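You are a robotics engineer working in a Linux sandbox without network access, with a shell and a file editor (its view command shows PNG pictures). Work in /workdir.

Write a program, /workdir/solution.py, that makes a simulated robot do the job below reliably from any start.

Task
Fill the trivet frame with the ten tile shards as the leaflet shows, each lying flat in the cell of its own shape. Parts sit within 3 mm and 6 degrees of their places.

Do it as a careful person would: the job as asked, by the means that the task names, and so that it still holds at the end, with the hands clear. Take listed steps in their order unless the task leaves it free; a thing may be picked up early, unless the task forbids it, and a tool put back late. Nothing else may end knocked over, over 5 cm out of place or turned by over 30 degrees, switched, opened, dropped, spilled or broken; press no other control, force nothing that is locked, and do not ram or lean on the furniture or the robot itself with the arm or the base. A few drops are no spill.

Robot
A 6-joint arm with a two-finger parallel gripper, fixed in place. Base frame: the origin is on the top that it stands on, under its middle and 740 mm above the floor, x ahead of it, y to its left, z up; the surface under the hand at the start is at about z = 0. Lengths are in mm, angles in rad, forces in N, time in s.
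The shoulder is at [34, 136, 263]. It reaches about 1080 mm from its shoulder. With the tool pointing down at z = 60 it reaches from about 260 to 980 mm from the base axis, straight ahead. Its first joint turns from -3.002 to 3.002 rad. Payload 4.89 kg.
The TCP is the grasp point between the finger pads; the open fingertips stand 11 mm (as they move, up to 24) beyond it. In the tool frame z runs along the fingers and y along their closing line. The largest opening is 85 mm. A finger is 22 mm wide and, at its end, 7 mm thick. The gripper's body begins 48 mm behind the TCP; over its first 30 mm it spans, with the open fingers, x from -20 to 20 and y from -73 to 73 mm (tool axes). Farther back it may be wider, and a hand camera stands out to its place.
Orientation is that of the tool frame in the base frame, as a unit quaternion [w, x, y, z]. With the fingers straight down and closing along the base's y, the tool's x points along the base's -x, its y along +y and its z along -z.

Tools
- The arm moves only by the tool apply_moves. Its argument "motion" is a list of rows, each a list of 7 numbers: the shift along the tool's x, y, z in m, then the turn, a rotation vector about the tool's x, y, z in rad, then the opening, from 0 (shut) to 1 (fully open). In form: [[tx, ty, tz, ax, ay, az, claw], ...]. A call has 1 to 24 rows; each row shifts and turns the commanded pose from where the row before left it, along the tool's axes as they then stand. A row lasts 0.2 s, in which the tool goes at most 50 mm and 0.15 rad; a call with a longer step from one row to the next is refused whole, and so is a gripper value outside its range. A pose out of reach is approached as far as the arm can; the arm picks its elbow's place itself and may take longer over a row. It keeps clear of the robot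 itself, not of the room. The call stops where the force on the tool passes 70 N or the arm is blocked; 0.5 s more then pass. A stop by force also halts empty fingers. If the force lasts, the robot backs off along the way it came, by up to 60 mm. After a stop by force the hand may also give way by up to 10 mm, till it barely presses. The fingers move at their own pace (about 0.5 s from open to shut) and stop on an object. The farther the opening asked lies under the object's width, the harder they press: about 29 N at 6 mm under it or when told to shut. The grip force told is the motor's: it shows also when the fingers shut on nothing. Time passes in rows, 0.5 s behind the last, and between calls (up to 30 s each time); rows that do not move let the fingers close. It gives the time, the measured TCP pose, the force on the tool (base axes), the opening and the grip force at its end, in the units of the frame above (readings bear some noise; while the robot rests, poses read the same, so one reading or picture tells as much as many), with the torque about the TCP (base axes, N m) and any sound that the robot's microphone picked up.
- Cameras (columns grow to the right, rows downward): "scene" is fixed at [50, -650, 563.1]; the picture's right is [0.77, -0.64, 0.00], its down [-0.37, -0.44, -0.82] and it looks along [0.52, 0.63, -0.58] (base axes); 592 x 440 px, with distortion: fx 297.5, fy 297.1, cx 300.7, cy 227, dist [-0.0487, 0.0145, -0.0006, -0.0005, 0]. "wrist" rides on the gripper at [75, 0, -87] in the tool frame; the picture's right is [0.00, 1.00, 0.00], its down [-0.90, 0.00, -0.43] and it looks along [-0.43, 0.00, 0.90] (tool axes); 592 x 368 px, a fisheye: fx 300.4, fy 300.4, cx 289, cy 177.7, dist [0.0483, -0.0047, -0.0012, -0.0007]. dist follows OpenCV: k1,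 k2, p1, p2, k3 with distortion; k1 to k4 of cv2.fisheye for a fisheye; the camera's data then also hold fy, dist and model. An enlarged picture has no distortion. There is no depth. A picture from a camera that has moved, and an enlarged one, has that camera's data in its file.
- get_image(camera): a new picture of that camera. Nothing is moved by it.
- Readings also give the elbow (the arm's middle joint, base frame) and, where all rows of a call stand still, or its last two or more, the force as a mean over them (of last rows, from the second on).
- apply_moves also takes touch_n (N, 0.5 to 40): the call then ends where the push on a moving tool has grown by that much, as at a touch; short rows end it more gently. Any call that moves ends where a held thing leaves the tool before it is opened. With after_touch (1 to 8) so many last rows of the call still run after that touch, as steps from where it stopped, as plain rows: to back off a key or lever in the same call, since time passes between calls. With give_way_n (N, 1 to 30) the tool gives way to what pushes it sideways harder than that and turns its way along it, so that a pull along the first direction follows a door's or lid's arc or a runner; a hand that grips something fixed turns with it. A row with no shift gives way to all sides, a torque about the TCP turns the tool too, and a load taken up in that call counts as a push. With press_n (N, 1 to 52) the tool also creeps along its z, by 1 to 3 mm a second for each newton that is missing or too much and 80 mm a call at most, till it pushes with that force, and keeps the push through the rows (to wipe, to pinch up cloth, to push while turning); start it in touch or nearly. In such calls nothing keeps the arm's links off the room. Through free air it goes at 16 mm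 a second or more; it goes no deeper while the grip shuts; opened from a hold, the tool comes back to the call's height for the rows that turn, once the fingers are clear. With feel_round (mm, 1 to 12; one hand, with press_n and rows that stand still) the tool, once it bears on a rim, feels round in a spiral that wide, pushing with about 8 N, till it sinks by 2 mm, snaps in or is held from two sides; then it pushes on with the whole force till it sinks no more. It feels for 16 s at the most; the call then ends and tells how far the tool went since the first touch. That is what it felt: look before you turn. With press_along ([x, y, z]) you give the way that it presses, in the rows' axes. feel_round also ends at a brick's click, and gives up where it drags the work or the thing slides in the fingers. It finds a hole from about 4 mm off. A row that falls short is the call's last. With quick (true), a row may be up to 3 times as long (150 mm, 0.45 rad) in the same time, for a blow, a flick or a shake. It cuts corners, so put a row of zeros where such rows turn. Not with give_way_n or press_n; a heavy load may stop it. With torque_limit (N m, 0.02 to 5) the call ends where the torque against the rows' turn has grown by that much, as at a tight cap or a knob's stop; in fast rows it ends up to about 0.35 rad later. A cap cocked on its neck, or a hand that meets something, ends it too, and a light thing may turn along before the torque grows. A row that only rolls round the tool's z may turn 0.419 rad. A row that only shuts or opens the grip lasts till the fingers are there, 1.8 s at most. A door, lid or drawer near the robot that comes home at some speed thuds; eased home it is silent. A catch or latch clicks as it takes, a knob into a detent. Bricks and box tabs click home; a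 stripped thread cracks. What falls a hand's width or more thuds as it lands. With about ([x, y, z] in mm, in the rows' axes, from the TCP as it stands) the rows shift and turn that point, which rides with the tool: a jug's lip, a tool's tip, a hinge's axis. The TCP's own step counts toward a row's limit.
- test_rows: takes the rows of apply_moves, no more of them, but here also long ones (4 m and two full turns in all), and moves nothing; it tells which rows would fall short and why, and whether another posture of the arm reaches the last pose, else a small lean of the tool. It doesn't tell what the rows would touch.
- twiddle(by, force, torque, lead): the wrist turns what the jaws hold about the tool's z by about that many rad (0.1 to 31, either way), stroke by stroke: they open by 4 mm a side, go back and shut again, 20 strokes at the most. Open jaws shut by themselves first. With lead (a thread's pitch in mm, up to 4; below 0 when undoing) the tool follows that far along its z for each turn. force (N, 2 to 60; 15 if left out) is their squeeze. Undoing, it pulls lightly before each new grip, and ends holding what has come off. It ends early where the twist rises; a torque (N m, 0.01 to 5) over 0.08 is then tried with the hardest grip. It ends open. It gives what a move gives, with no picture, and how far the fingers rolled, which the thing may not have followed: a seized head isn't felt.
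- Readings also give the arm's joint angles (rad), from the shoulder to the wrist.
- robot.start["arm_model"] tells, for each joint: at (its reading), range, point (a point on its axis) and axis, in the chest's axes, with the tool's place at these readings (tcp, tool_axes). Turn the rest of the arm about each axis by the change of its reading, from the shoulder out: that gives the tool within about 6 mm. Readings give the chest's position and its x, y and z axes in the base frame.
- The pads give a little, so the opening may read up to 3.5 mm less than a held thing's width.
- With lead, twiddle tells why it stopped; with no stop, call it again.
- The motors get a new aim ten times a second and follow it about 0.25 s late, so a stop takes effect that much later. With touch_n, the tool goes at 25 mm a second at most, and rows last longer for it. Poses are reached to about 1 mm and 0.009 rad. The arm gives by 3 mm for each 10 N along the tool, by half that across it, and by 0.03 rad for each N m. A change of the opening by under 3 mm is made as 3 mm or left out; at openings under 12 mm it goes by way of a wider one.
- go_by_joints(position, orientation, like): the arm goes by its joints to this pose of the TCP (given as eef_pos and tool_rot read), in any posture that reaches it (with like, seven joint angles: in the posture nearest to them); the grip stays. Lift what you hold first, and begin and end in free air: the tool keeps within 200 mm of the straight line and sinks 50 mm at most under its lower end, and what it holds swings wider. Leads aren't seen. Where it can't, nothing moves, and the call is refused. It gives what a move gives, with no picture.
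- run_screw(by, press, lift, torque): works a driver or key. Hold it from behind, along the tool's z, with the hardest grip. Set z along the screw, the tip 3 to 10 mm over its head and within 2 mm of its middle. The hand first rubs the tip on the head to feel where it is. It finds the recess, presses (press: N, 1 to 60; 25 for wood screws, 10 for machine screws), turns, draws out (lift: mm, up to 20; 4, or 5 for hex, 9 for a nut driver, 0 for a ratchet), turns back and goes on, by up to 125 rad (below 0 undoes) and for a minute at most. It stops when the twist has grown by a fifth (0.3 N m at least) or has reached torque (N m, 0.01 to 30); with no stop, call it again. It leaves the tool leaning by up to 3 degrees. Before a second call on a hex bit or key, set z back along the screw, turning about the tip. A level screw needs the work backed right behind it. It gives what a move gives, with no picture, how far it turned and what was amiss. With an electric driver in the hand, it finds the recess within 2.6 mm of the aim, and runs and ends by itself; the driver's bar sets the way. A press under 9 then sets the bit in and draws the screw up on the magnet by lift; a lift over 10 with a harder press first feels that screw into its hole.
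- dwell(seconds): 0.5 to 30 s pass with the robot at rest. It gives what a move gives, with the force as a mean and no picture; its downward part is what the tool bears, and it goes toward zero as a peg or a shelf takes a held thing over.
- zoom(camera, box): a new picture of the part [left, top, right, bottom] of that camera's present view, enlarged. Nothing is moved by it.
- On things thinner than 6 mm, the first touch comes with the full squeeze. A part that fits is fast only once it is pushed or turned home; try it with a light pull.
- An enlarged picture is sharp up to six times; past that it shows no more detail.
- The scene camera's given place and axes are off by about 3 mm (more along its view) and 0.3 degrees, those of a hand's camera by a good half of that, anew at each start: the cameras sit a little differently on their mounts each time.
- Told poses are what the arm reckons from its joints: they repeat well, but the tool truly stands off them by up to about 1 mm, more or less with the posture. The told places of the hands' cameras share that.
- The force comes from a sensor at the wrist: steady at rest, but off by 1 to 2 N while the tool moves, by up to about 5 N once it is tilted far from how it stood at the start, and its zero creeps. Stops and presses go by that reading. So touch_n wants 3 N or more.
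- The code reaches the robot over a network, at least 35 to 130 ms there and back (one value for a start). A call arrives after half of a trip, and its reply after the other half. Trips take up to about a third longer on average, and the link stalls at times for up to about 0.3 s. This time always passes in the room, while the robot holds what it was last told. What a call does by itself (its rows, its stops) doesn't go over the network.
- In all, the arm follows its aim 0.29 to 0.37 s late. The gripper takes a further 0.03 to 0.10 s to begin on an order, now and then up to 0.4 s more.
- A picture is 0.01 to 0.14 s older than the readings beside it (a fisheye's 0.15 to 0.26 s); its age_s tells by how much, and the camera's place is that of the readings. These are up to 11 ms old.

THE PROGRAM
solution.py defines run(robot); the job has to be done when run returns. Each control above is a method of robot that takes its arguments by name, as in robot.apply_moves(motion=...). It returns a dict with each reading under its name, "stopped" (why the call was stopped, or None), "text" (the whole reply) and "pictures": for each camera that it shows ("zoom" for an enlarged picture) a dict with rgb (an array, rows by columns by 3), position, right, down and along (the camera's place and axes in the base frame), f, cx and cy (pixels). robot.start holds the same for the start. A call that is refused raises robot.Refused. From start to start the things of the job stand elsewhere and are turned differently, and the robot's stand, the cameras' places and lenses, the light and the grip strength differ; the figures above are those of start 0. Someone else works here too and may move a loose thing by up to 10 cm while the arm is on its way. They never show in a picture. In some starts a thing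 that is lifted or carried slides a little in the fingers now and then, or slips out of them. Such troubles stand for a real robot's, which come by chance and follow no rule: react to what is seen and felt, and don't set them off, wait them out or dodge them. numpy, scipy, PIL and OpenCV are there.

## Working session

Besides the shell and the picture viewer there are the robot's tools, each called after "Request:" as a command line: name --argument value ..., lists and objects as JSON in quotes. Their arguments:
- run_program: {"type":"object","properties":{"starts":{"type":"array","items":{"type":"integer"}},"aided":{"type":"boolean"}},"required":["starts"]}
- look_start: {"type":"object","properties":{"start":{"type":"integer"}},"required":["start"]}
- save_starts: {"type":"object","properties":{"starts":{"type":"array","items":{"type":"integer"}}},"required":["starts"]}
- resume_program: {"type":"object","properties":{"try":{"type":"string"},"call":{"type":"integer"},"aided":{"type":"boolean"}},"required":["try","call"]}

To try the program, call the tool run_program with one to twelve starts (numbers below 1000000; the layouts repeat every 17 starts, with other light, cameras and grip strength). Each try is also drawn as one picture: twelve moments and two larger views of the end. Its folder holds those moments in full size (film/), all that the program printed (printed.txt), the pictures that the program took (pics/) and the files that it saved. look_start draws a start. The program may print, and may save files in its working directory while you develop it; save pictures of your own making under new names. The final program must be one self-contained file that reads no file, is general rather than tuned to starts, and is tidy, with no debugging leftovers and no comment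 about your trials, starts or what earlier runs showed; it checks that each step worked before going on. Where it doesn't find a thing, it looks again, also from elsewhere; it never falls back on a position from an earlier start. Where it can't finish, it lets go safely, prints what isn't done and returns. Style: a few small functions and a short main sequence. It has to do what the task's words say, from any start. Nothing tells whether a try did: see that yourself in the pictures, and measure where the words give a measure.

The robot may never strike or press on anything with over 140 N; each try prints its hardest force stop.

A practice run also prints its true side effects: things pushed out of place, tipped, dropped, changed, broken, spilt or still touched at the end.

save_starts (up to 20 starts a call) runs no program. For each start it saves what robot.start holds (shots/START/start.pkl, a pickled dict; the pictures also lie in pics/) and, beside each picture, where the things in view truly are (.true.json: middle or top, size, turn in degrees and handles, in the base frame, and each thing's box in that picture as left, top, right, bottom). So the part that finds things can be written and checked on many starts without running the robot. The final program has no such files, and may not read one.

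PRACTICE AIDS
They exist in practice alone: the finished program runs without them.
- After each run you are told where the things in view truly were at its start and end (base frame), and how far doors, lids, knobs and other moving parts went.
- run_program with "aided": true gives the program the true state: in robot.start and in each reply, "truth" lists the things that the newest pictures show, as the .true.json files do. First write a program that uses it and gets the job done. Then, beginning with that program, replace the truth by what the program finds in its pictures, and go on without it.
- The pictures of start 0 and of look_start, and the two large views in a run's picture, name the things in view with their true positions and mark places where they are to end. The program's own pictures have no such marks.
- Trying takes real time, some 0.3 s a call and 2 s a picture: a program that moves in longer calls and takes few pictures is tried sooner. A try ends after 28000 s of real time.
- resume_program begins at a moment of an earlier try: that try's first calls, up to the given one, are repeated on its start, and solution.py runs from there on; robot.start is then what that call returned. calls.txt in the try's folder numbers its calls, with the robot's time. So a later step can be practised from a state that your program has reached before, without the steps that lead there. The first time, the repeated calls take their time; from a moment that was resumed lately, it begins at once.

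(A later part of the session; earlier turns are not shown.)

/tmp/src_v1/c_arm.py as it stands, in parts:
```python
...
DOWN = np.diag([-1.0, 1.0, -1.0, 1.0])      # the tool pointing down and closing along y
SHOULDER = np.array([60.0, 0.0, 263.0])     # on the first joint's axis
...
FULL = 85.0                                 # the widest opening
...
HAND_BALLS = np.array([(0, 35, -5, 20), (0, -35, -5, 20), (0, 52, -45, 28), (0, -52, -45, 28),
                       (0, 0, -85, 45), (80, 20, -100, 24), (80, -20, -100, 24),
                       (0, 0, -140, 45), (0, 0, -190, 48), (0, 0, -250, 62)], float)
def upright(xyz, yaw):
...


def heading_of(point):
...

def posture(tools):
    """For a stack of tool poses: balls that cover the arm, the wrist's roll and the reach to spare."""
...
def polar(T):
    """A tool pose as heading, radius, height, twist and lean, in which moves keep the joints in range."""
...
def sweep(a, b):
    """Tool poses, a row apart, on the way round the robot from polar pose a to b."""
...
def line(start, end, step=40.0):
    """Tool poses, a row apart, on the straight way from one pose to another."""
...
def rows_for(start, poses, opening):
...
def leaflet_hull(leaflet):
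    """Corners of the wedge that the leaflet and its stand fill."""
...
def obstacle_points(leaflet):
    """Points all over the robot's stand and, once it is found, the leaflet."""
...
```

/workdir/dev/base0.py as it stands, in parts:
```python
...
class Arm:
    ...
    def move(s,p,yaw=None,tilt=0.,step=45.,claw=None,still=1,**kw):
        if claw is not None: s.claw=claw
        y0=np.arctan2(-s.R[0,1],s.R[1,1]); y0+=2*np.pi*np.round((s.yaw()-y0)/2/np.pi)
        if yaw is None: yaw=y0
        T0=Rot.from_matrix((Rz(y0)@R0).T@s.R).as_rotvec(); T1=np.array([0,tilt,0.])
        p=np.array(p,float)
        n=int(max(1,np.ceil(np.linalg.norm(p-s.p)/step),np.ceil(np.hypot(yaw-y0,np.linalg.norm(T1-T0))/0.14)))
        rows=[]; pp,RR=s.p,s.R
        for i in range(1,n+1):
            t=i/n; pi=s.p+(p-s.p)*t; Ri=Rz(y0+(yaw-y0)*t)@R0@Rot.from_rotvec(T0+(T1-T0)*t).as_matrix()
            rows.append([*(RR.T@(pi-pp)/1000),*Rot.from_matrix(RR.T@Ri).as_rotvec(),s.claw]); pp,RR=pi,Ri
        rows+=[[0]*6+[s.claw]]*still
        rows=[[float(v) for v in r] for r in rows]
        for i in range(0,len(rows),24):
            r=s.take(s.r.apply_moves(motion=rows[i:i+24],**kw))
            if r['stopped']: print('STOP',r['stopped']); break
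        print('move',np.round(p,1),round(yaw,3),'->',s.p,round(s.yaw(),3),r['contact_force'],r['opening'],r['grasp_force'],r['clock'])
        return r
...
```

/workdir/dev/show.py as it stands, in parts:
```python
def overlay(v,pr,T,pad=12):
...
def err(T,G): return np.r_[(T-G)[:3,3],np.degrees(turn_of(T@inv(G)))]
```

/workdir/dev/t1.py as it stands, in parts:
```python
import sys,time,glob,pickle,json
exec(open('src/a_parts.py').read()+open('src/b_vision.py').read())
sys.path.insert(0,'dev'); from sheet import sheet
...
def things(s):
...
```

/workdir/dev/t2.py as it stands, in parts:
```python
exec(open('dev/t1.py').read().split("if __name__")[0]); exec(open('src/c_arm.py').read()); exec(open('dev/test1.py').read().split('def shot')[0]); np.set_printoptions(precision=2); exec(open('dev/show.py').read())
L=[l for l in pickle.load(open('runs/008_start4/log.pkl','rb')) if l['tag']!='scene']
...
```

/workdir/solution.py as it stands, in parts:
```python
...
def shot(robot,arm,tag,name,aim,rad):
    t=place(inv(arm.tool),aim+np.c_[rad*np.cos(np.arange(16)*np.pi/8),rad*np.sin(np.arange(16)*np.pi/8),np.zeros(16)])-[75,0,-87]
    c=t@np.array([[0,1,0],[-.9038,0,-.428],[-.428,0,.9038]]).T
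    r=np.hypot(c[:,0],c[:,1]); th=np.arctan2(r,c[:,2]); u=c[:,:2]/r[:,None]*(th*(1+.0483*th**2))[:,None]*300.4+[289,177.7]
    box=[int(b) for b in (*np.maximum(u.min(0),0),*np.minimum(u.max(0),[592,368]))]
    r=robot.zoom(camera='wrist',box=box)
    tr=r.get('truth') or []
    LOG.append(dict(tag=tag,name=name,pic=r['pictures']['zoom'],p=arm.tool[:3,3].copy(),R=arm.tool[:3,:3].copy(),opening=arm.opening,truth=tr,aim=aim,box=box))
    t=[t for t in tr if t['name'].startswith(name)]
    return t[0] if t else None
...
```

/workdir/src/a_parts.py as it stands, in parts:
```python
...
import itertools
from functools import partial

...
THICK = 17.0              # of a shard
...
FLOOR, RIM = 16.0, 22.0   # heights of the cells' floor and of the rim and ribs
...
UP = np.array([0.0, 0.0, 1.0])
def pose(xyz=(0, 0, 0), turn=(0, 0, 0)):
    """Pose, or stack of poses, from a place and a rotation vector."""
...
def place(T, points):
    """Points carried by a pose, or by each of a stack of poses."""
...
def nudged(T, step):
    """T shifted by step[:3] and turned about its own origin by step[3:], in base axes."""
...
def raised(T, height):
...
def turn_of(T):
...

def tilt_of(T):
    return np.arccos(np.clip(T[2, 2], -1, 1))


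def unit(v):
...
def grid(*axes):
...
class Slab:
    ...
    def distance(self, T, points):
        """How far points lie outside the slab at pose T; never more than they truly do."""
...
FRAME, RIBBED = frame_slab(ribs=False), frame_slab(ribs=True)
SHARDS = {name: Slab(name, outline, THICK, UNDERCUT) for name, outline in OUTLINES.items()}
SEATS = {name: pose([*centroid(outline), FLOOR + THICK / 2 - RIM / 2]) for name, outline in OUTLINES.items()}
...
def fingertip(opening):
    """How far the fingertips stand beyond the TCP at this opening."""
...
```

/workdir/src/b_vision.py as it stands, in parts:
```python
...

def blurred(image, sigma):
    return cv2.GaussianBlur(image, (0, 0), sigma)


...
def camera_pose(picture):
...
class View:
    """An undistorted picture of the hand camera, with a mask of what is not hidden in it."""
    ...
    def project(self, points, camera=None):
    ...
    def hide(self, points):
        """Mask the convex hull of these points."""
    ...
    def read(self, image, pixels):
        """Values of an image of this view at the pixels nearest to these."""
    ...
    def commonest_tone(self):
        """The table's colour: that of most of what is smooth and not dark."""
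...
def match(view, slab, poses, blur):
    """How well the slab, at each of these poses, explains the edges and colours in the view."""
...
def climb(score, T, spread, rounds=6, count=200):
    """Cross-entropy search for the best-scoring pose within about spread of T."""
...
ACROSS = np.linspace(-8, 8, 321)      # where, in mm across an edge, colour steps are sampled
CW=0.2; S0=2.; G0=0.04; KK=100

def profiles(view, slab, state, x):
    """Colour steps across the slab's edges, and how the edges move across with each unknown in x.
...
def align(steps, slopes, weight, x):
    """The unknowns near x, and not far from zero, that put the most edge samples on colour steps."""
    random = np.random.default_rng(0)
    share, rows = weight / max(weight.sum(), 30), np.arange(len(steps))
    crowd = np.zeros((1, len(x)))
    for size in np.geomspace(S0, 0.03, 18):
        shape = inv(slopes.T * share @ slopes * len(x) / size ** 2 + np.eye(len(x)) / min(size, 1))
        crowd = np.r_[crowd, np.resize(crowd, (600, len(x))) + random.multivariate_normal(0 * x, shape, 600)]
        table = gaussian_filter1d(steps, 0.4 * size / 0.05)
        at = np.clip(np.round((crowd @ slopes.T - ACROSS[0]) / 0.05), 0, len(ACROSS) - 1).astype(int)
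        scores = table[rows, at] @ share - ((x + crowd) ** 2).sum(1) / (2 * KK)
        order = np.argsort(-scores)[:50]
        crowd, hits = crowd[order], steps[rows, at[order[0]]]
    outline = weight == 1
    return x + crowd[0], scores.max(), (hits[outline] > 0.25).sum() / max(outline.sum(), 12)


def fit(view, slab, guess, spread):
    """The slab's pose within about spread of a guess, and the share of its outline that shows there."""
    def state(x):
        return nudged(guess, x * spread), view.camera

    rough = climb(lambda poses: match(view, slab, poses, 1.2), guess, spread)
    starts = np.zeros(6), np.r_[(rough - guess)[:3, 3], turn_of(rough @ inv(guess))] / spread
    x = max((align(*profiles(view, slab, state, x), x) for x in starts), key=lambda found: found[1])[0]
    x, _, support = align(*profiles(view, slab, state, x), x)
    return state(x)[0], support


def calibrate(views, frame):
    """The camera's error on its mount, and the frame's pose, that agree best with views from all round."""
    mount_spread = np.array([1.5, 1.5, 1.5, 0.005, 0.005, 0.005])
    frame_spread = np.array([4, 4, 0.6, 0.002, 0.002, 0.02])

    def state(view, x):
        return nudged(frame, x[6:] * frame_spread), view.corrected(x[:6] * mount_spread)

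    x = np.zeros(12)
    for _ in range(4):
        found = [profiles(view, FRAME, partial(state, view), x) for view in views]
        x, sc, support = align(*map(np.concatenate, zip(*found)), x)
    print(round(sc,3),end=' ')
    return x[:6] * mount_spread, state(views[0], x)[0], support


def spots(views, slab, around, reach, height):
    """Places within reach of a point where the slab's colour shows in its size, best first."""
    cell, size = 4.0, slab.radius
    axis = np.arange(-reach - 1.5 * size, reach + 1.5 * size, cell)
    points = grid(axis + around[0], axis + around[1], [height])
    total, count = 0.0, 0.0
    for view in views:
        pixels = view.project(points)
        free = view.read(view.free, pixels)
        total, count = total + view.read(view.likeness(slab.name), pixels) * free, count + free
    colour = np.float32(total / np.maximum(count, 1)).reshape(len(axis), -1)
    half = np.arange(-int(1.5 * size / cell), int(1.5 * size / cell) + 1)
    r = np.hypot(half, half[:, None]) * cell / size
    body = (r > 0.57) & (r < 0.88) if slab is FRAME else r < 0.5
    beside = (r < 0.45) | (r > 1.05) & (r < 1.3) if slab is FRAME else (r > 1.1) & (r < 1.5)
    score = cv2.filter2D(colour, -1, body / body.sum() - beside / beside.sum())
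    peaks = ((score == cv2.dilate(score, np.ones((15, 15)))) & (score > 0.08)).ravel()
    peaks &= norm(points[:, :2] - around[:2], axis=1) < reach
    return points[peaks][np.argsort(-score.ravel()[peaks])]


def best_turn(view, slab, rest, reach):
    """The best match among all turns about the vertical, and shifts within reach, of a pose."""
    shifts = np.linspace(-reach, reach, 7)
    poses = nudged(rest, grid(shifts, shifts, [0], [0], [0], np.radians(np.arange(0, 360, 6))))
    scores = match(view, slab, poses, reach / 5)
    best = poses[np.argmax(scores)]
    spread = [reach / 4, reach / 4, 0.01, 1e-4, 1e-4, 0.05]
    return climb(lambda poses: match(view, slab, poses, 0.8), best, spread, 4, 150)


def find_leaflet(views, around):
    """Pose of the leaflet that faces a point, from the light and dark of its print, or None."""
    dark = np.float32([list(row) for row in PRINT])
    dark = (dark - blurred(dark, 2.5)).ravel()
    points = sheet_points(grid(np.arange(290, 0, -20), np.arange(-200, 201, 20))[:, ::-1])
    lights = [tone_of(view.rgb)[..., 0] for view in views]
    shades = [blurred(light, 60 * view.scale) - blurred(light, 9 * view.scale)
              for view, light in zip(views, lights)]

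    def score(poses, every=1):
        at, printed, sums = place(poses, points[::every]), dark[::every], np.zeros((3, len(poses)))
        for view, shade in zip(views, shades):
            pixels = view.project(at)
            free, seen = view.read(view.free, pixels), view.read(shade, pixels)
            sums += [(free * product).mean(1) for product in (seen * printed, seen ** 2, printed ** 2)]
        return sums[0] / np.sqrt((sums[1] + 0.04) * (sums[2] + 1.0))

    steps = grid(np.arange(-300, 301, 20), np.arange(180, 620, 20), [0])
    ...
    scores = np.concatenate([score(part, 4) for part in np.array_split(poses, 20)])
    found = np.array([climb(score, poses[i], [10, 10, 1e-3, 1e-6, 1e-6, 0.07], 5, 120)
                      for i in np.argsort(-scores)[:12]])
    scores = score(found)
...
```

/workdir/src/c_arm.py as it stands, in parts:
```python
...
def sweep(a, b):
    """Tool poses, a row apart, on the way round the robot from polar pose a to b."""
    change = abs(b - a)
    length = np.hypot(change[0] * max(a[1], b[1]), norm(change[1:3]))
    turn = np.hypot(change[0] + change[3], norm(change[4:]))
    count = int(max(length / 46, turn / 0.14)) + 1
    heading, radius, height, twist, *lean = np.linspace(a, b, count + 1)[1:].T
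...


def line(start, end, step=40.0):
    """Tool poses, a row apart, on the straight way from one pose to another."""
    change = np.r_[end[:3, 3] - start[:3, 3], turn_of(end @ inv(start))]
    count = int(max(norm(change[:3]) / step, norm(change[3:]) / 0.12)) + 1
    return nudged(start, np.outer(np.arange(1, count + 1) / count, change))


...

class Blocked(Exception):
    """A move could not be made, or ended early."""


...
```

View /workdir/view/a.png

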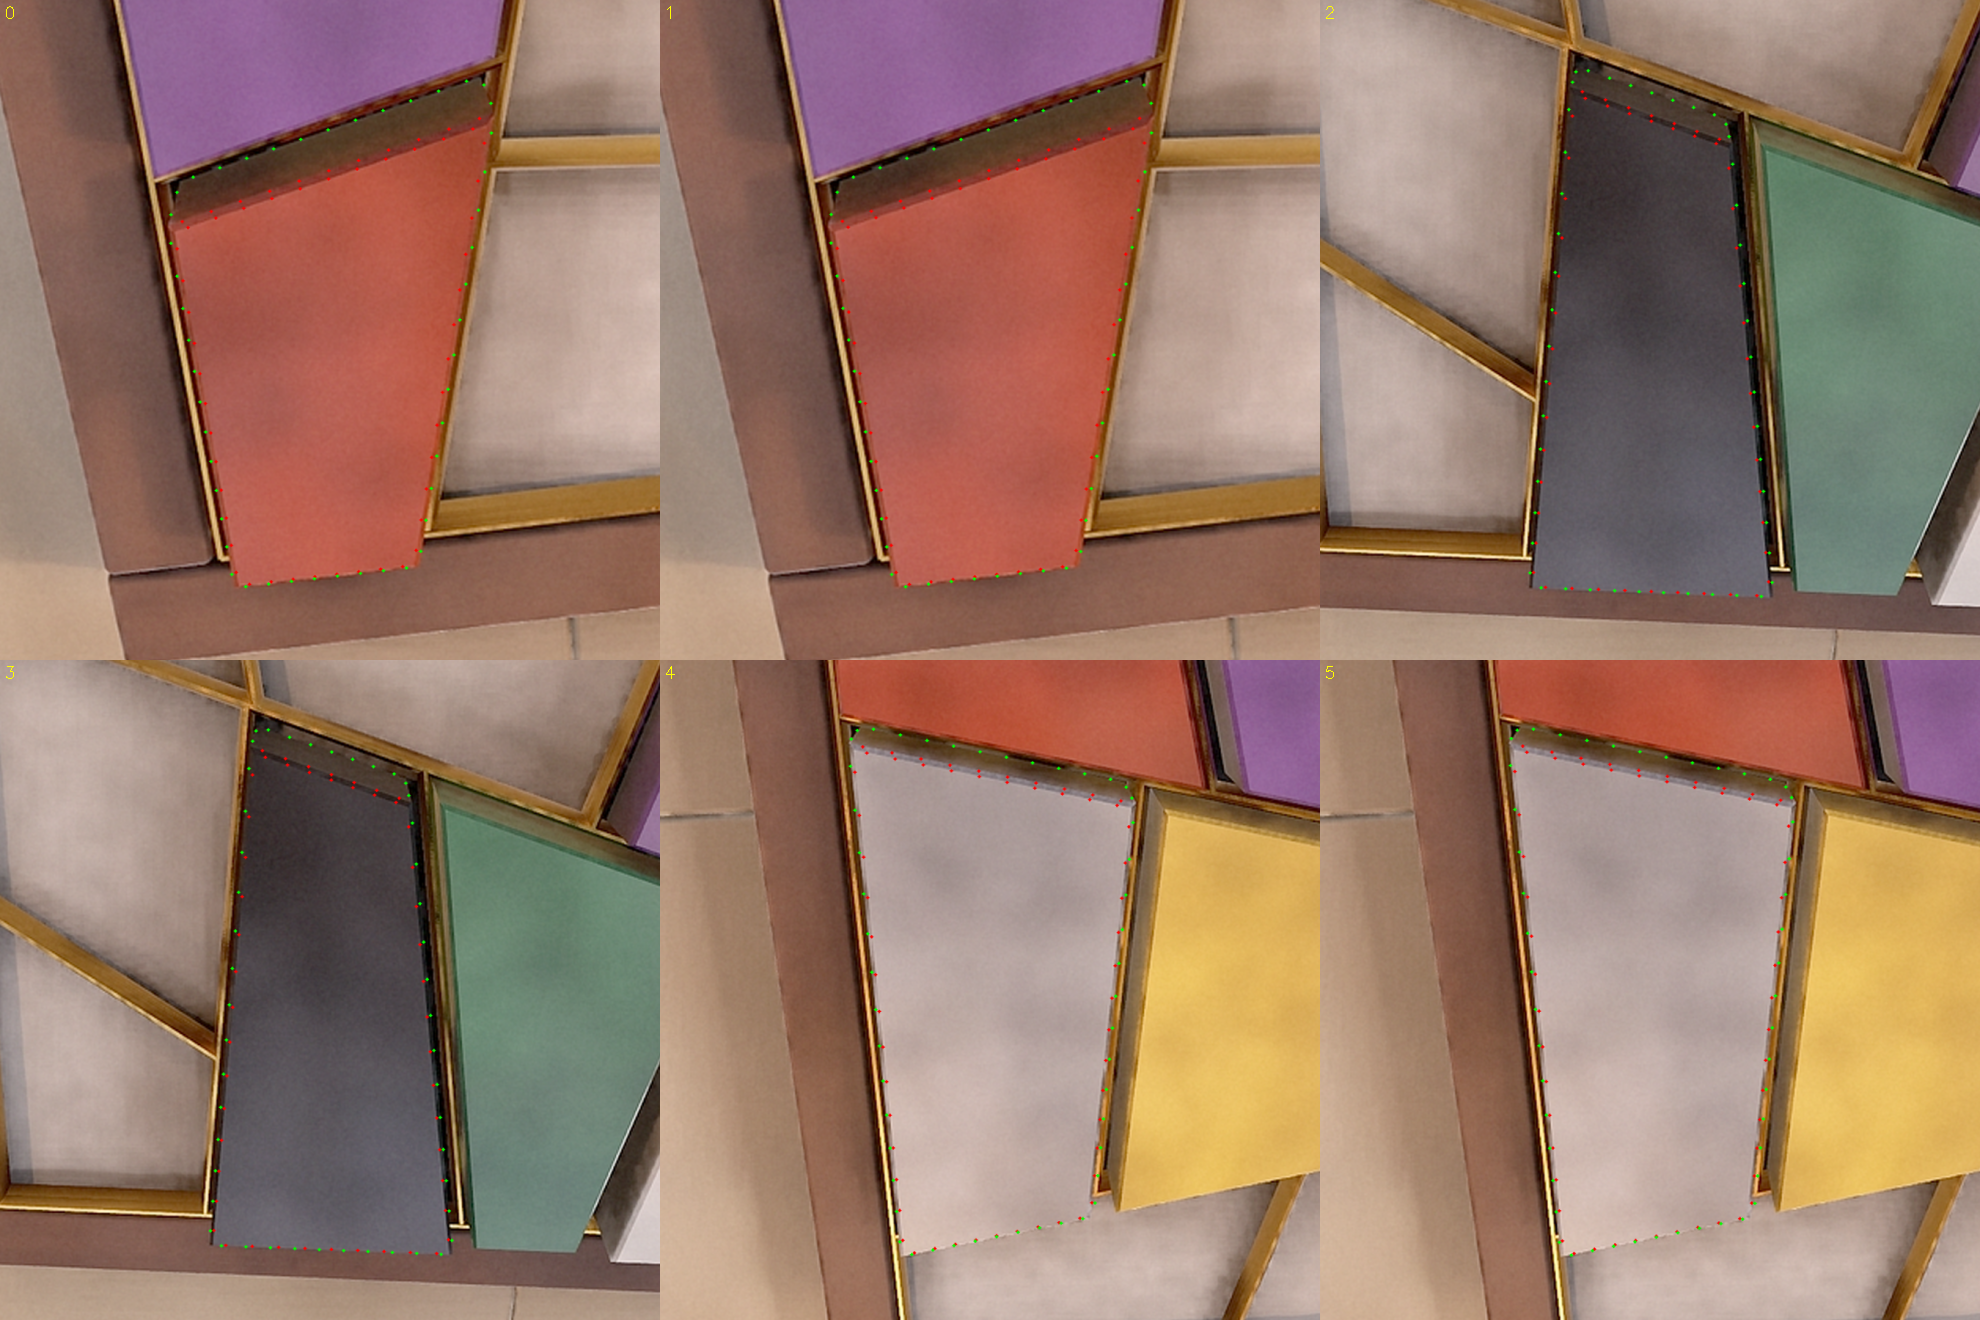

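```bash
cd /workdir
python3 - <<'E'
s=open('src/b_vision.py').read()
s=s.replace("CW=0.2; S0=2.; G0=0.04; KK=100\n","\n").replace("+ G0)","+ 0.04)").replace("+= CW *","+= 0.2 *").replace("geomspace(S0,","geomspace(2.0,").replace("/ (2 * KK)","/ 200")
s=s.replace("""    return x + crowd[0], scores.max(), (hits""","""    return x + crowd[0], scores.max(), (hits""")
a=s.index("def fit("); b=s.index("def calibrate")
s=s[:a]+'''def fit(view, slab, guess, spread):
    """The slab's best pose within about spread of a guess."""
    def state(x):
        return nudged(guess, x * spread), view.camera

    rough = climb(lambda poses: match(view, slab, poses, 1.2), guess, spread)
    starts = np.zeros(6), change(guess, rough) / spread
    x = max((align(*profiles(view, slab, state, x), x) for x in starts), key=lambda found: found[1])[0]
    x, score, support = align(*profiles(view, slab, state, x), x)
    return Fit(state(x)[0], score, support)


def locate(view, slab, guess, spread):
    """Like fit, but a pose well off the guess is taken where the picture clearly prefers it."""
    near, far = fit(view, slab, guess, spread), fit(view, slab, guess, LOOSE)
    return near if near.score > far.score - 0.03 else far


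'''+s[b:]
s=s.replace("        x, sc, support = align(*map(np.concatenate, zip(*found)), x)\n    print(round(sc,3),end=' ')\n    return x[:6] * mount_spread, state(views[0], x)[0], support","        x, score, support = align(*map(np.concatenate, zip(*found)), x)\n    return x[:6] * mount_spread, Fit(state(views[0], x)[0], score, support)")
s=s.replace('''def blurred(image''','''Fit = namedtuple("Fit", "pose score support")     # support: the share of the outline that shows

# Spreads of a fit: shifts along and turns about x, y and z.
LYING = np.array([3, 3, 0.7, 0.006, 0.006, 0.08])
SEATED = np.array([1, 1, 0.5, 0.004, 0.004, 0.025])
HELD = np.array([1.2, 1.2, 0.7, 0.02, 0.02, 0.03])
UNMOVED = np.array([0.5, 0.5, 0.4, 0.001, 0.001, 0.003])
LOOSE = np.array([4, 4, 4, 0.12, 0.12, 0.12])


def blurred(image''',1)
s=s.replace("slab is FRAME","slab.name == \"frame\"")
s=s.replace("""    spread = [reach / 4, reach / 4, 0.01, 1e-4, 1e-4, 0.05]
    return climb(lambda poses: match(view, slab, poses, 0.8), best, spread, 4, 150)""","""    spread = np.array([reach / 4, reach / 4, 0, 0, 0, 0.05])
    return climb(lambda near: match(view, slab, near, 0.8), best, spread, 4, 150)""").replace("[10, 10, 1e-3, 1e-6, 1e-6, 0.07]","np.array([10, 10, 0, 0, 0, 0.07])")
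open('src/b_vision.py','w').write(s)

s=open('src/a_parts.py').read()
s=s.replace("from functools import partial","from collections import namedtuple\nfrom functools import partial")
s=s.replace('''def tilt_of(T):''','''def change(start, end):
    """The step by which nudged takes one pose to another."""
    return np.r_[(end - start)[:3, 3], turn_of(end @ inv(start))]


def tilt_of(T):''')
open('src/a_parts.py','w').write(s)

s=open('src/c_arm.py').read()
s=s.replace("""    change = abs(b - a)
    length = np.hypot(change[0] * max(a[1], b[1]), norm(change[1:3]))
    turn = np.hypot(change[0] + change[3], norm(change[4:]))
""","""    span = b - a
    length = np.hypot(span[0] * max(a[1], b[1]), norm(span[1:3]))
    turn = np.hypot(span[0] + span[3], norm(span[4:])) + abs(span[0]) * max(norm(a[4:]), norm(b[4:]))
""")
s=s.replace("""    change = np.r_[end[:3, 3] - start[:3, 3], turn_of(end @ inv(start))]
    count = int(max(norm(change[:3]) / step, norm(change[3:]) / 0.12)) + 1
    return nudged(start, np.outer(np.arange(1, count + 1) / count, change))""","""    whole = change(start, end)
    count = int(max(norm(whole[:3]) / step, norm(whole[3:]) / 0.12)) + 1
    return nudged(start, np.outer(np.arange(1, count + 1) / count, whole))""")
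a=s.index("class Blocked")
s=s[:a]+'''class Trouble(Exception):
    """A step did not work out."""


class Arm:
    """The robot's readings, and its moves past the obstacles that are known."""

    def __init__(self, robot):
        self.robot, self.obstacles = robot, obstacle_points(None)
        self.asked, self.load = FULL, 0.0         # the opening asked for, and the radius of what is held
        self.note(robot.start, None)

    def note(self, reply, aim):
        """Take the readings. Rows go on from the commanded pose, which the arm reaches only roughly."""
        w, *xyz = reply["tool_rot"]
        self.tool = pose(reply["eef_pos"], Rotation.from_quat([*xyz, w]).as_rotvec())
        self.opening, stopped = reply["opening"], reply.get("stopped")
        if stopped or aim is None or (abs(change(aim, self.tool)) > [3, 3, 3, 0.03, 0.03, 0.03]).any():
            aim = self.tool
        self.aim = nudged(aim, 0.25 * change(aim, self.tool))
        return stopped

    def room(self, tools):
        """For each tool pose, how far the arm stays from obstacles and from the ends of its reach."""
        middles, radii, _, spare = posture(tools)
        gaps = self.obstacles.query(middles, distance_upper_bound=150)[0] - radii
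        load = self.obstacles.query(place(tools, [25 * UP])[:, 0])[0] - self.load
        return np.min([gaps.min(1) - 8, load, spare], axis=0).clip(None, 60)

    def reaches(self, poses):
        """Whether the robot itself finds each of these poses, one after the other, within reach."""
        poses = np.array(poses)[np.unique(np.linspace(0, len(poses) - 1, 24).round().astype(int))]
        try:
            return not self.robot.test_rows(motion=rows_for(self.aim, poses, self.asked)).get("would fall short")
        except self.robot.Refused:
            return False

    def follow(self, poses, **guard):
        """Run through these poses and come to rest; tells why the robot stopped early, if it did."""
        poses = np.r_[poses, poses[-1:]]
        rows = rows_for(self.aim, poses, self.asked)
        for first in range(0, len(rows), 24):
            reply = self.robot.apply_moves(motion=rows[first:first + 24], **guard)
            stopped = self.note(reply, poses[:first + 24][-1])
            if stopped:
                return stopped
        return None

    def move(self, poses):
        stopped = self.follow(poses)
        if stopped or norm((self.tool - poses[-1])[:3, 3]) > 8:
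            raise Trouble(stopped or "the arm fell short")

    def shift(self, target, step=40.0):
        self.move(line(self.aim, target, step))

    def rise(self, height):
        self.shift(raised(self.aim, height), 20.0)

    def feel(self, target, step=2.0):
        """Creep to the target; tells whether something stopped the hand on the way."""
        return self.follow(line(self.aim, target, step), touch_n=4.0) is not None

    def grip(self, opening):
        self.asked = opening
        self.note(self.robot.apply_moves(motion=rows_for(self.aim, self.aim[None], opening)), self.aim)

    def routes(self, target):
        """Ways to the target that keep clear of obstacles, the lowest and most direct first."""
        a, b = polar(self.aim), polar(target)
        wanted = min(15.0, *self.room(np.array([self.aim, target]))) - 2
        for lift, steep, swerve, share in itertools.product(
                (0, 60, 140, 240, 340), (1, 0), (0, -70, 70, -150, 150, -250), (0.5, 0.1, 0.9)):
            level = min(a[2], b[2]) + lift
            ends = [np.r_[end[:2], max(end[2], level * steep), end[3:]] for end in (a, b)]
            via = (a + b) / 2
            via[1:] = via[1] + swerve, max(via[2], level), *(a + (b - a) * share)[3:]
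            stops = [a, ends[0], via, ends[1], b]
            poses = np.concatenate([sweep(p, q) for p, q in zip(stops, stops[1:]) if (p != q).any()]
                                   or [target[None]])
            if self.room(poses).min() >= wanted:
                yield poses

    def route(self, target, beyond=()):
        """The best way to the target from which the poses beyond can be reached too, or None."""
        for poses in itertools.islice(self.routes(target), 0, 12, 3):
            if self.reaches([*poses, *beyond]):
                return poses
        return None

    def travel(self, *choices):
        """Go to the first of these poses to which there is a free way."""
        for target in choices:
            poses = self.route(target)
            if poses is not None:
                return self.move(poses)
        raise Trouble("there is no free way")
'''
open('src/c_arm.py','w').write(s)
E
cat > src/d_bench.py <<'E'

# ---------------------------------------------------------------- finding things

TWISTS = (2.1, 0.5, -1.05, -2.6)     # four turns of the hand, against its heading, that look all round
STATIONS = [(500, -330, 0), (200, -520, 0), (600, 100, 0), (400, 420, 0)]


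def rests(shard, on_frame):
    """Poses, over the origin, in which the shard may have come to lie; the likeliest first."""
    heights = np.array([0, 11, RIM, FLOOR + THICK] if on_frame else [0, 9]) + THICK / 2
    lying = [pose([0, 0, height]) for height in heights]
    flipped = [T @ pose(turn=[np.pi, 0, 0]) for T in lying[::2]]
    on_edge = [pose(UP * shard.offsets[i], np.cross(UP, shard.normals[i]) * np.pi / 2) for i in range(4)]
    return lying + flipped + on_edge


class Bench:
    """What is known of the things on the table, and the looking that keeps it up to date."""

    def __init__(self, robot):
        self.robot, self.arm = robot, Arm(robot)
        self.lens = robot.start["pictures"]["wrist"]
        self.mount = inv(self.arm.tool) @ camera_pose(self.lens)
        self.mount_error, self.table_tone = np.zeros(6), None
        self.frame, self.leaflet, self.shards = None, None, {}
        self.table = np.zeros((0, 2))      # places where things have stood, so on the table

    def seat(self, name):
        return self.frame @ SEATS[name]

    def is_seated(self, name):
        if name not in self.shards or self.frame is None:
            return False
        off = change(self.seat(name), self.shards[name])
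        return norm(off[:2]) < 2.6 and abs(off[2]) < 1.8 and norm(off[3:5]) < 0.035 and abs(off[5]) < 0.085

    def gap(self, points, without):
        """How far points stay from the table, the frame and the shards but one."""
        others = [SHARDS[name].distance(T, points) for name, T in self.shards.items() if name != without]
        return np.min([points[..., 2], FRAME.distance(self.frame, points), *others], axis=0)

    def look(self, aim, radius):
        """An enlarged picture of what lies within a radius of a point."""
        ring = place(pose(aim, np.outer(np.arange(16) * np.pi / 8, UP)), [(radius, 0, 0)])[:, 0]
        local = place(inv(self.arm.tool @ self.mount), ring)
        angle = np.arctan2(norm(local[:, :2], axis=1), local[:, 2])[:, None]
        pixels = unit(local[:, :2]) * angle * (1 + self.lens["dist"][0] * angle ** 2) * self.lens["f"]
        pixels, size = pixels + [self.lens["cx"], self.lens["cy"]], np.array(self.lens["rgb"].shape[1::-1])
        corner = pixels.min(0).clip(0, size - 60)
        box = np.r_[corner, pixels.max(0).clip(corner + 60, size)].astype(int).tolist()
        picture = self.robot.zoom(camera="wrist", box=box)["pictures"]["zoom"]
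        view = View(picture, self.arm.tool, self.arm.opening, self.mount_error, self.table_tone, aim)
        if self.leaflet is not None:
            view.hide(leaflet_hull(self.leaflet))
        return view

    def overlook(self, point):
        """Yield wide views straight down from high above a point."""
        arm, heading = self.arm, heading_of(point)
        radius = np.clip(norm((point - SHOULDER)[:2]), 420, 620)
        station = [SHOULDER[0] + radius * np.cos(heading), radius * np.sin(heading), 480]
        if self.leaflet is None and arm.tool[2, 3] < 400:
            arm.rise(420 - arm.tool[2, 3])
        for twist in sorted(TWISTS, reverse=bool(polar(arm.tool)[3] > 0)):
            arm.travel(upright(station, heading + twist) @ pose(turn=[0, 0.44, 0]))
            yield self.look((arm.tool @ self.mount)[:3, 3] * [1, 1, 0], 500)

    def circle(self, frame):
        """Views of the whole frame from four sides."""
        views, middle = [], frame[:3, 3] + UP * RIM / 2
        for twist in sorted(TWISTS, reverse=bool(polar(self.arm.tool)[3] > 0)):
            tools = np.array([upright(middle + UP * height, heading_of(middle) + twist) @ pose([-20, 0, 0])
                              for height in (160, 120, 220)])
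            tools = tools[self.arm.room(tools) > 0]
            if len(tools):
                self.arm.travel(*tools)
                views.append(self.look(middle, FRAME.radius + 10))
        return views

    def frame_in(self, view):
        """The frame's rough pose in a wide view, or None. Its ribs and shards tell which way round it is."""
        def score(T):
            shards = [match(view, SHARDS[name], (T @ SEATS[name])[None], 0.8)[0] for name in seated]
            return match(view, RIBBED, T[None], 0.8)[0] + sum(shards) / 10

        seated = [name for name in SHARDS if self.is_seated(name)]
        found = [best_turn(view, RIBBED, pose([*spot[:2], RIM / 2]), 12)
                 for spot in spots([view], FRAME, view.camera[:3, 3], 500, RIM)[:3]]
        best = max([T @ pose(turn=UP * turn) for T in found for turn in (0, np.pi)], key=score, default=None)
        return best if best is not None and score(best) > 0.45 else None

    def find_frame(self):
        """Seek the frame from above, where it last was and then elsewhere."""
        last = [] if self.frame is None else [self.frame[:3, 3]]
        for station in last + STATIONS:
            for view in self.overlook(np.array(station)):
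                rough = self.frame_in(view)
                if rough is not None:
                    return rough
        raise Trouble("the frame is not to be seen")

    def measure_frame(self, rough):
        """Calibrate the camera on the frame and take the frame's pose; seated shards go with it."""
        views = self.circle(rough)
        if len(views) < 2:
            raise Trouble("the frame is out of reach")
        mount_error, found = calibrate(views, fit(views[0], FRAME, rough, LYING).pose)
        if found.support < 0.7:
            raise Trouble("the frame is not where it was seen")
        seated = [name for name in SHARDS if self.is_seated(name)]
        self.mount_error, self.frame = mount_error, found.pose
        self.shards.update({name: self.seat(name) for name in seated})
        return views

    def survey(self):
        """Find the frame, the leaflet and the loose shards afresh."""
        self.arm.grip(FULL)
        self.leaflet, known = None, self.leaflet
        try:
            rough = self.find_frame()
            views = list(self.overlook(rough[:3, 3]))
            self.table_tone = np.median([view.commonest_tone() for view in views], axis=0)
            found = find_leaflet(views, rough[:3, 3])
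            known = known if found is None else found
        finally:
            self.leaflet, self.arm.obstacles = known, obstacle_points(known)
        for view in views:
            view.table_tone, view.cache = self.table_tone, {}
            view.hide(place(rough, FRAME.corners))
            if known is not None:
                view.hide(leaflet_hull(known))
        self.measure_frame(rough)
        for name in SHARDS:
            if not self.is_seated(name):
                self.spot(name, views)
        places = [T[:2, 3] for T in self.shards.values()]
        self.table = np.r_[self.table, place(self.frame, FRAME.corners)[:, :2], np.reshape(places, (-1, 2))]

    def spot(self, name, views):
        """Note where the shard most likely lies in the wide views, or that it is not in them."""
        self.shards.pop(name, None)
        shard, best = SHARDS[name], 0.4
        for spot in spots(views, shard, self.frame[:3, 3], 700, 12)[:3]:
            ring = spot + grid([-1, 1], [-1, 1], [0]) * shard.radius * 0.7
            seeing = [view for view in views if view.read(view.free, view.project(ring)).all()]
            for view in seeing[:2]:
                T = best_turn(view, shard, pose([*spot[:2], THICK / 2]), 9)
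                score = np.mean([match(other, shard, T[None], 0.8) for other in seeing])
                if score > best:
                    self.shards[name], best = T, score

    def hover_over(self, point):
        """Bring the open hand over a point, leaning it where that is needed to reach."""
        arm, heading = self.arm, heading_of(point)
        across = np.array([-np.sin(heading), np.cos(heading), 0])
        twists = sorted(np.arange(-3, 3, 0.5), key=lambda twist: abs(twist - polar(arm.tool)[3]))
        tools = np.array([pose(point + 20 * UP, across * lean) @ upright(80 * UP, heading + twist)
                          for lean in (0, 0.3, -0.3, 0.6, -0.6) for twist in twists])
        arm.asked = FULL
        arm.travel(*tools[arm.room(tools) > 5][::2][:12])

    def search(self, view, name, around, reach):
        """The shard's best fit where its colour shows near a point, however it lies."""
        shard, best = SHARDS[name], Fit(None, 0.0, 0.0)
        for spot in spots([view], shard, around, reach, max(around[2], 12))[:2]:
            ray = spot - view.camera[:3, 3]
            for rest in rests(shard, FRAME.distance(self.frame, spot * [1, 1, 0] + UP) < shard.radius):
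                middle = spot + ray * (rest[2, 3] + 4 - spot[2]) / ray[2]
                guess = best_turn(view, shard, pose([*middle[:2], 0]) @ rest, 12)
                best = max(best, locate(view, shard, guess, LYING), key=lambda found: found.score)
                if best.score > 0.5 and best.support > 0.9:
                    return best
        return best

    def sight(self, name):
        """Measure the shard from where the hand is; if it has gone, seek it round about."""
        shard, spread = SHARDS[name], SEATED if self.is_seated(name) else LYING
        guess = self.shards.pop(name)
        view = self.look(guess[:3, 3], shard.radius + 25)
        found = locate(view, shard, guess, spread)
        if not is_sure(found):
            found = self.search(view, name, guess[:3, 3], 30)
        if not is_sure(found):
            self.hover_over(guess[:3, 3] * [1, 1, 0] + 120 * UP)
            view = self.look(guess[:3, 3], 190)
            rough = self.search(view, name, guess[:3, 3], 160).pose
            if rough is not None:
                self.hover_over(rough[:3, 3])
                found = self.search(self.look(rough[:3, 3], shard.radius + 35), name, rough[:3, 3], 35)
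        if not is_sure(found):
            raise Trouble("it is not where it was last seen")
        self.shards[name] = found.pose

    def measure_hold(self, name, hold):
        """The shard's pose in the tool's axes, as the camera sees it between the fingers."""
        shard, guess = SHARDS[name], self.arm.tool @ hold
        if self.arm.opening < 12:
            raise Trouble("the fingers are empty")
        view = self.look(guess[:3, 3], shard.radius + 15)
        found = locate(view, shard, guess, HELD)
        if not is_sure(found):
            found = locate(view, shard, fit(view, shard, guess, 2.5 * LOOSE).pose, HELD)
        if not is_sure(found):
            raise Trouble("it cannot be made out in the fingers")
        return inv(self.arm.tool) @ found.pose

    def check_frame(self, name, hold):
        """The frame's pose as it shows now, past the shard in the fingers."""
        view = self.look(self.frame[:3, 3], FRAME.radius + 10)
        view.hide(place(self.arm.tool @ hold, SHARDS[name].corners * 1.05))
        found = fit(view, FRAME, self.frame, UNMOVED)
        if found.support < 0.6 or norm(change(self.frame, found.pose)[:2]) > 2:
            raise Trouble("the frame has moved")
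        return found.pose

    def inspect(self):
        """Look at the whole frame; gives the shards that are not seen seated in it."""
        views, amiss = self.measure_frame(self.frame), []
        for name, shard in SHARDS.items():
            if self.is_seated(name):
                found = sorted((fit(view, shard, self.seat(name), SEATED) for view in views),
                               key=lambda found: found.score)
                if is_sure(found[len(found) // 2]):
                    continue
            amiss.append(name)
        return amiss


def is_sure(found):
    return found.support > 0.75 and found.score > 0.4
E
cat > src/e_task.py <<'E'

# ---------------------------------------------------------------- handling the shards

PINCH = 4.0       # how far down a shard's sides the fingertips reach
LIFT = 45.0       # from the table to a carried shard
HOVER = 27.0      # from a cell's floor to the shard that is about to go in

Grip = namedtuple("Grip", "tool width opening")


def finger_points(opening):
    y, z = opening / 2, fingertip(opening)
    tips = grid([-11, -4, 4, 11], [y, y + 7, -y, -y - 7], [z])
    return np.r_[tips, grid([-11, 11], [y + 12, -y - 12], [z - 12, z - 30])]


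def pinches(shard):
    """Poses of the fingertips, on the shard's top, that close on two opposite sides; with width and wedge.

    The pads sit toward the narrow end, so that their far edges bear in line with the shard's middle.
    """
    for side in (0, 1):
        a, b = shard.normals[[side, side + 2]]
        across = unit(a - b)
        near, far = shard.offsets[[side, side + 2]] / [a @ across, b @ across]
        middle = across * (near + far) / 2 + 8 * unit(a + b) + UP * THICK / 2
        for turn in (np.pi / 2, -np.pi / 2) if near - far < 72 else ():
            yield upright(middle, np.arctan2(across[1], across[0]) + turn), near - far, norm(a + b)


def fits_cell(bench, name, hold):
    """Whether a shard held like this can be let into its cell before the fingers meet its neighbours."""
    depth = THICK / 2 - place(inv(hold), finger_points(bench.arm.opening))[:, 2].min()
    tool = bench.seat(name) @ inv(hold)
    return depth < 7 and bench.arm.room(np.array([tool, raised(tool, LIFT)])).min() > 0


def grips(bench, name):
    """Grips that reach the shard and keep clear of other things, the best first.

    An upright, shallow one takes it straight to its cell; the others only fetch it to a better place.
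    """
    arm, T, found = bench.arm, bench.shards[name], []
    slide, pitch, roll, yaw = grid([0, -8, 8], np.radians(np.arange(-40, 41, 10)), [0, -0.12, 0.12],
                                   [0, -0.26, 0.26, -0.52, 0.52]).T
    leaning = (pitch != 0) | (roll != 0) | (yaw != 0)
    variants = (pose(np.c_[slide, 0 * slide, np.where(leaning, 7.5, PINCH)], np.outer(yaw, UP))
                @ pose(turn=np.c_[roll, pitch, 0 * roll]))
    for pinch, width, wedge in pinches(SHARDS[name]):
        holds = pinch @ variants @ pose([0, 0, -fingertip(width)])
        tools, placing = T @ holds, bench.seat(name) @ holds
        openings = np.minimum(width + 12 + 55 * abs(yaw), FULL)
        fingers = np.array([np.r_[finger_points(width), finger_points(opening)] for opening in openings])
        gap = np.minimum(bench.gap(place(tools, fingers), name).min(1),
                         (bench.gap(place(tools, HAND_BALLS[2:, :3]), name) - HAND_BALLS[2:, 3]).min(1))
        room = np.minimum(arm.room(tools), arm.room(raised(tools, LIFT)))
        direct = ~leaning & (np.minimum(arm.room(placing), arm.room(raised(placing, LIFT))) > 8)
        cost = (width / 12 + 4 * wedge + 6 * ~direct + abs(slide) / 4 + 3 * abs(pitch) + 20 * abs(roll)
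                + 6 * abs(yaw) + (4 - gap).clip(0) + (15 - room).clip(0) / 5
                + 0.2 * abs(posture(tools)[2] - posture(arm.tool[None])[2]))
        found += [(cost[i], Grip(tools[i], width, openings[i])) for i in np.flatnonzero((gap > 1) & (room > 0))]
    return [grip for _, grip in sorted(found, key=lambda item: item[0])]


def approach(bench, name):
    """Bring the hand over the shard until a fresh look agrees with the grip; None if there is no grip."""
    arm = bench.arm
    arm.asked = FULL
    for looks in range(5):
        choices = grips(bench, name)
        for grip in choices[:4] + choices[4::max(1, len(choices) // 25)]:
            way = arm.route(raised(grip.tool, LIFT), [grip.tool])
            if way is not None:
                break
        else:
            return None
        off = change(arm.tool, way[-1])
        if looks and norm(off[:3]) < 15 and norm(off[3:]) < 0.35:
            return grip
        arm.move(way)
        bench.sight(name)
    raise Trouble("it keeps moving")


def pick(bench, name, grip):
    """Grip and lift the shard; gives its pose in the tool's axes."""
    arm = bench.arm
    arm.asked = grip.opening
    arm.shift(raised(grip.tool, 14))
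    if arm.feel(grip.tool, 4.0) and arm.tool[2, 3] > grip.tool[2, 3] + 1.5:
        raise Trouble("the fingers met something")
    hold = inv(arm.tool) @ bench.shards[name]
    arm.grip(0)
    if not grip.width - 8 < arm.opening < grip.opening - 4:
        arm.grip(grip.opening)
        raise Trouble("the fingers did not close on it")
    bench.held, arm.load = (name, hold), SHARDS[name].radius
    arm.rise(LIFT)
    bench.held = name, bench.measure_hold(name, hold)


def release(bench, rest):
    """Let the held shard go, expecting it to come to rest at a pose, and raise the open hand."""
    arm = bench.arm
    arm.grip(arm.opening + 7)
    bench.shards[bench.held[0]], bench.held, arm.load = rest, None, 0.0
    arm.rise(16)
    arm.asked = FULL
    arm.rise(LIFT - 16)


def free_places(bench, name, start):
    """Places on the table, the handiest first, where the shard lies clear of all and within easy reach."""
    radius, hull = SHARDS[name].radius, cv2.convexHull(np.float32(bench.table))
    low, high = bench.table.min(0), bench.table.max(0)
    points = grid(np.arange(low[0], high[0], 20), np.arange(low[1], high[1], 20), [THICK / 2])
    points = points[[cv2.pointPolygonTest(hull, tuple(point[:2]), True) > 5 for point in points]]
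    clear = np.min([slab.distance(T, points) for slab, T in bench.things(name)], axis=0) - radius
    clear = np.minimum(clear, bench.arm.obstacles.query(points)[0] - radius - 60)
    reach = norm(points[:, :2] - SHOULDER[:2], axis=1)
    cost = (norm(points - start, axis=1) + 0.4 * norm(points - bench.frame[:3, 3], axis=1)
            + 8 * (30 - clear).clip(0) + 4 * (abs(reach - 600) - 230).clip(0))
    return points[clear > 5][np.argsort(cost[clear > 5])]


def set_aside(bench):
    """Lay the held shard flat on a free part of the table."""
    arm, (name, hold) = bench.arm, bench.held
    T = arm.tool @ hold
    face = np.sign(T[2, 2]) * T[:3, 2]
    flat = pose(turn=unit(np.cross(face, UP)) * np.arccos(min(face[2], 1))) @ T
    flat[:3, 3] = 0
    turns = np.outer([0, 0.5, -0.5, 1, -1, 1.6, -1.6, 2.3, -2.3, np.pi], UP)
    tools = np.concatenate([pose(point, turns) @ flat @ inv(hold)
                            for point in free_places(bench, name, T[:3, 3])[:40:4]])
    tools = tools[np.minimum(arm.room(tools), arm.room(raised(tools, LIFT))) > 8]
    arm.travel(*raised(tools[:30:2], LIFT))
    rest = raised(arm.aim, -LIFT)
    arm.feel(raised(rest, 12), 5.0) or arm.feel(raised(rest, -4))
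    release(bench, arm.tool @ hold)


def insert(bench):
    """Carry the held shard over its cell, measure both there, and let it in by touch."""
    arm, (name, hold) = bench.arm, bench.held
    for _ in range(4):
        if not fits_cell(bench, name, hold):
            break
        arm.travel(raised(bench.seat(name) @ inv(hold), HOVER))
        frame = bench.check_frame(name, hold)
        before, hold = hold, bench.measure_hold(name, hold)
        bench.held, slid = (name, hold), change(before, hold)
        if norm(slid[:3]) > 4 or norm(slid[3:]) > 0.08:
            continue
        target = frame @ SEATS[name] @ inv(hold)
        arm.shift(raised(target, 21))
        arm.feel(raised(target, 10), 4.0) or arm.feel(raised(target, -2))
        if arm.tool[2, 3] < target[2, 3] + 7.5:
            return release(bench, bench.seat(name))
        arm.shift(raised(target, HOVER))
    set_aside(bench)


def drag(bench, name, goal):
    """Slide the shard to a pose nearby, with two fingertips pressed lightly on its top."""
    arm, T = bench.arm, bench.shards[name]
    step = change(T, goal) * [1, 1, 0, 0, 0, 1]
    tools = upright(place(T, [UP * THICK / 2])[0] + UP * fingertip(0), np.arange(0, 6.2, 0.4))
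    tools = tools[np.argsort(norm(turn_of(tools @ inv(arm.tool)), axis=1))]
    arm.asked = 0.0
    arm.travel(*raised(tools[np.minimum(arm.room(tools), arm.room(nudged(tools, step))) > 0], 30))
    arm.feel(raised(arm.aim, -38))
    arm.shift(raised(arm.aim, -1.5))
    arm.follow(line(arm.aim, nudged(arm.aim, step), 2.0))
    bench.shards[name] = goal
    arm.rise(16)
    arm.asked = FULL
    arm.rise(LIFT - 16)


def recover(bench):
    """Get the hand empty, open and clear of the table after something went wrong."""
    arm = bench.arm
    if bench.held and arm.opening > 12:
        try:
            return set_aside(bench)
        except Trouble:
            if arm.opening > 12:
                arm.feel(raised(arm.aim, 30 - arm.tool[2, 3]), 4.0)
                return release(bench, arm.tool @ bench.held[1])
    if bench.held:
        name, hold = bench.held
        bench.shards[name], bench.held, arm.load = arm.tool @ hold, None, 0.0
        bench.shards[name][2, 3] = THICK / 2
    arm.follow(line(arm.aim, raised(arm.aim, np.clip(85 - arm.tool[2, 3], 0, 60))))
    arm.grip(FULL)


def advance(bench, name):
    """Take the shard one step nearer to lying in its cell, and look at the result."""
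    off = change(bench.seat(name), bench.shards[name])
    if norm(off[:2]) < 8 and norm(off[3:]) < 0.25 and off[2] < 8:
        drag(bench, name, bench.seat(name))
    else:
        grip = approach(bench, name)
        if grip is None:
            raise Trouble("there is no way to grip it")
        pick(bench, name, grip)
        insert(bench)
    bench.sight(name)


def install(bench, name):
    """Work at one shard until it is seen seated in its cell."""
    for _ in range(10):
        try:
            if bench.stale or name not in bench.shards:
                bench.survey()
            if name not in bench.shards:
                raise Trouble("it is not to be seen")
            if not bench.is_seated(name):
                advance(bench, name)
            if bench.is_seated(name):
                return
        except Trouble as trouble:
            print(f"{name} shard: {trouble}")
            recover(bench)


def run(robot):
    bench, amiss = Bench(robot), list(SHARDS)
    for _ in range(2):
        for name in amiss:
            install(bench, name)
        amiss = bench.inspect()
        if not amiss:
            break
    print(f"Not done: {', '.join(amiss)}" if amiss else "All ten shards lie in their cells.")
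E
python3 - <<'E'
s=open('/workdir/src/d_bench.py').read()
s=s.replace('''        self.table = np.zeros((0, 2)) ''','''        self.held, self.stale = None, True     # the shard in the fingers with its pose there; survey due
        self.table = np.zeros((0, 2)) ''')
s=s.replace('''    def gap(self, points, without):
        """How far points stay from the table, the frame and the shards but one."""
        others = [SHARDS[name].distance(T, points) for name, T in self.shards.items() if name != without]
        return np.min([points[..., 2], FRAME.distance(self.frame, points), *others], axis=0)
''','''    def things(self, without):
        return [(FRAME, self.frame)] + [(SHARDS[name], T) for name, T in self.shards.items() if name != without]

    def gap(self, points, without):
        """How far points stay from the table, the frame and the shards but one."""
        return np.min([points[..., 2], *(slab.distance(T, points) for slab, T in self.things(without))], axis=0)
''')
s=s.replace('''        places = [T[:2, 3] for''','''        self.stale = False
        places = [T[:2, 3] for''')
s=s.replace('''            raise Trouble("the frame has moved")''','''            self.stale = True
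            raise Trouble("the frame has moved")''')
open('/workdir/src/d_bench.py','w').write(s)
E
cat > build.sh <<'E'
#!/bin/bash
cd /workdir; cat src/*.py > solution.py
for f in "$@"; do cat dev/$f.py >> solution.py; done
python3 -m py_compile solution.py && wc -l solution.py
E
chmod +x build.sh
cat > dev/debug.py <<'E'


# ---- development wrapper
import pickle, sys, time, traceback
np.set_printoptions(precision=1, suppress=True, linewidth=170)
LOG, EV, _print = [], open('events.txt', 'w'), print
def ev(*a): _print(f'{STATE.get("clock", 0):5.0f}', *a, file=EV, flush=True)
def print(*a): _print(f'{STATE.get("clock", 0):.0f}s', *a); ev('PRINT', *a)
STATE = {}
def short(T): return f'{T[:3, 3]} yaw {np.degrees(np.arctan2(T[1, 0], T[0, 0])):.1f} tilt {np.degrees(tilt_of(T)):.1f}'
_look, _note, _fit, _locate, _run = Bench.look, Arm.note, fit, locate, run
def look(self, aim, radius):
    v = _look(self, aim, radius); v.n = len(LOG)
    LOG.append(dict(tag=sys._getframe(1).f_code.co_name, aim=np.array(aim), p=v.tool[:3, 3].copy(), R=v.tool[:3, :3].copy(), opening=self.arm.opening,
        pic=dict(rgb=v.rgb.astype(np.uint8), f=v.f, cx=v.centre[0], cy=v.centre[1], right=v.told[:3, 0], down=v.told[:3, 1], along=v.told[:3, 2], position=v.told[:3, 3]),
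        me=self.mount_error.copy(), tone=v.table_tone, frame=self.frame, leaflet=self.leaflet, shards=dict(self.shards), held=self.held, fits=[], truth=STATE.get('truth'), clock=STATE.get('clock')))
    return v
def note(self, reply, aim):
    STATE['clock'] = reply['clock']
    if reply.get('stopped') and 'touch' not in reply['stopped']: ev('STOP', reply['stopped'], reply['eef_pos'], reply['opening'], reply['contact_force'])
    if reply.get('sound') or 'thud' in reply['text']: ev('SOUND', reply.get('sound'), reply['eef_pos'])
    return _note(self, reply, aim)
def fit(view, slab, guess, spread):
    f = _fit(view, slab, guess, spread); LOG[view.n]['fits'].append((slab.name, guess, spread, tuple(f)))
    if sys._getframe(1).f_code.co_name in ('check_frame',): ev(f'  #{view.n} frame', change(guess, f.pose)[:3], f'{f.score:.2f} {f.support:.2f}')
    return f
def locate(view, slab, guess, spread):
    f = _locate(view, slab, guess, spread); c = change(guess, f.pose); n, l = (x[3][1] for x in LOG[view.n]['fits'][-2:])
    ev(f'  #{view.n}', sys._getframe(1).f_code.co_name, slab.name, short(f.pose), 'd', c[:3], np.degrees(c[3:]), f'near {n:.2f} far {l:.2f} sup {f.support:.2f}')
    return f
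def traced(f, after=None):
    def g(*a, **k):
        ev(f.__name__, *[x for x in a if isinstance(x, str)], a[0].arm.tool[:3, 3], a[0].arm.opening); r = f(*a, **k)
        if after: after(*a)
        return r
    return g
def surveyed(b):
    ev('frame', short(b.frame), 'mount', b.mount_error * [1, 1, 1, 1e3, 1e3, 1e3], 'leaflet', None if b.leaflet is None else short(b.leaflet))
    ev(*[f'{n} {T[:2, 3].round()} {np.degrees(np.arctan2(T[1, 0], T[0, 0])):.0f};' for n, T in b.shards.items()])
Bench.look, Arm.note, Bench.survey = look, note, traced(Bench.survey, surveyed)
_pick = pick
def pick(bench, name, grip):
    ev('pick', name, short(grip.tool @ DOWN), f'w {grip.width:.0f} o {grip.opening:.0f}'); return _pick(bench, name, grip)
_release = release
def release(bench, rest):
    ev('release at', ((bench.arm.tool @ bench.held[1]) - rest)[:3, 3]); return _release(bench, rest)
set_aside, drag, recover = map(traced, (set_aside, drag, recover))
def run(robot):
    zoom = robot.zoom
    def z(**k):
        r = zoom(**k); STATE['truth'] = r.get('truth'); return r
    robot.zoom = z
    try: _run(robot)
    finally: pickle.dump(LOG, open('log.pkl', 'wb')); ev('cpu', round(time.process_time()))
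E
./build.sh debug
```

```text
1204 solution.py
```

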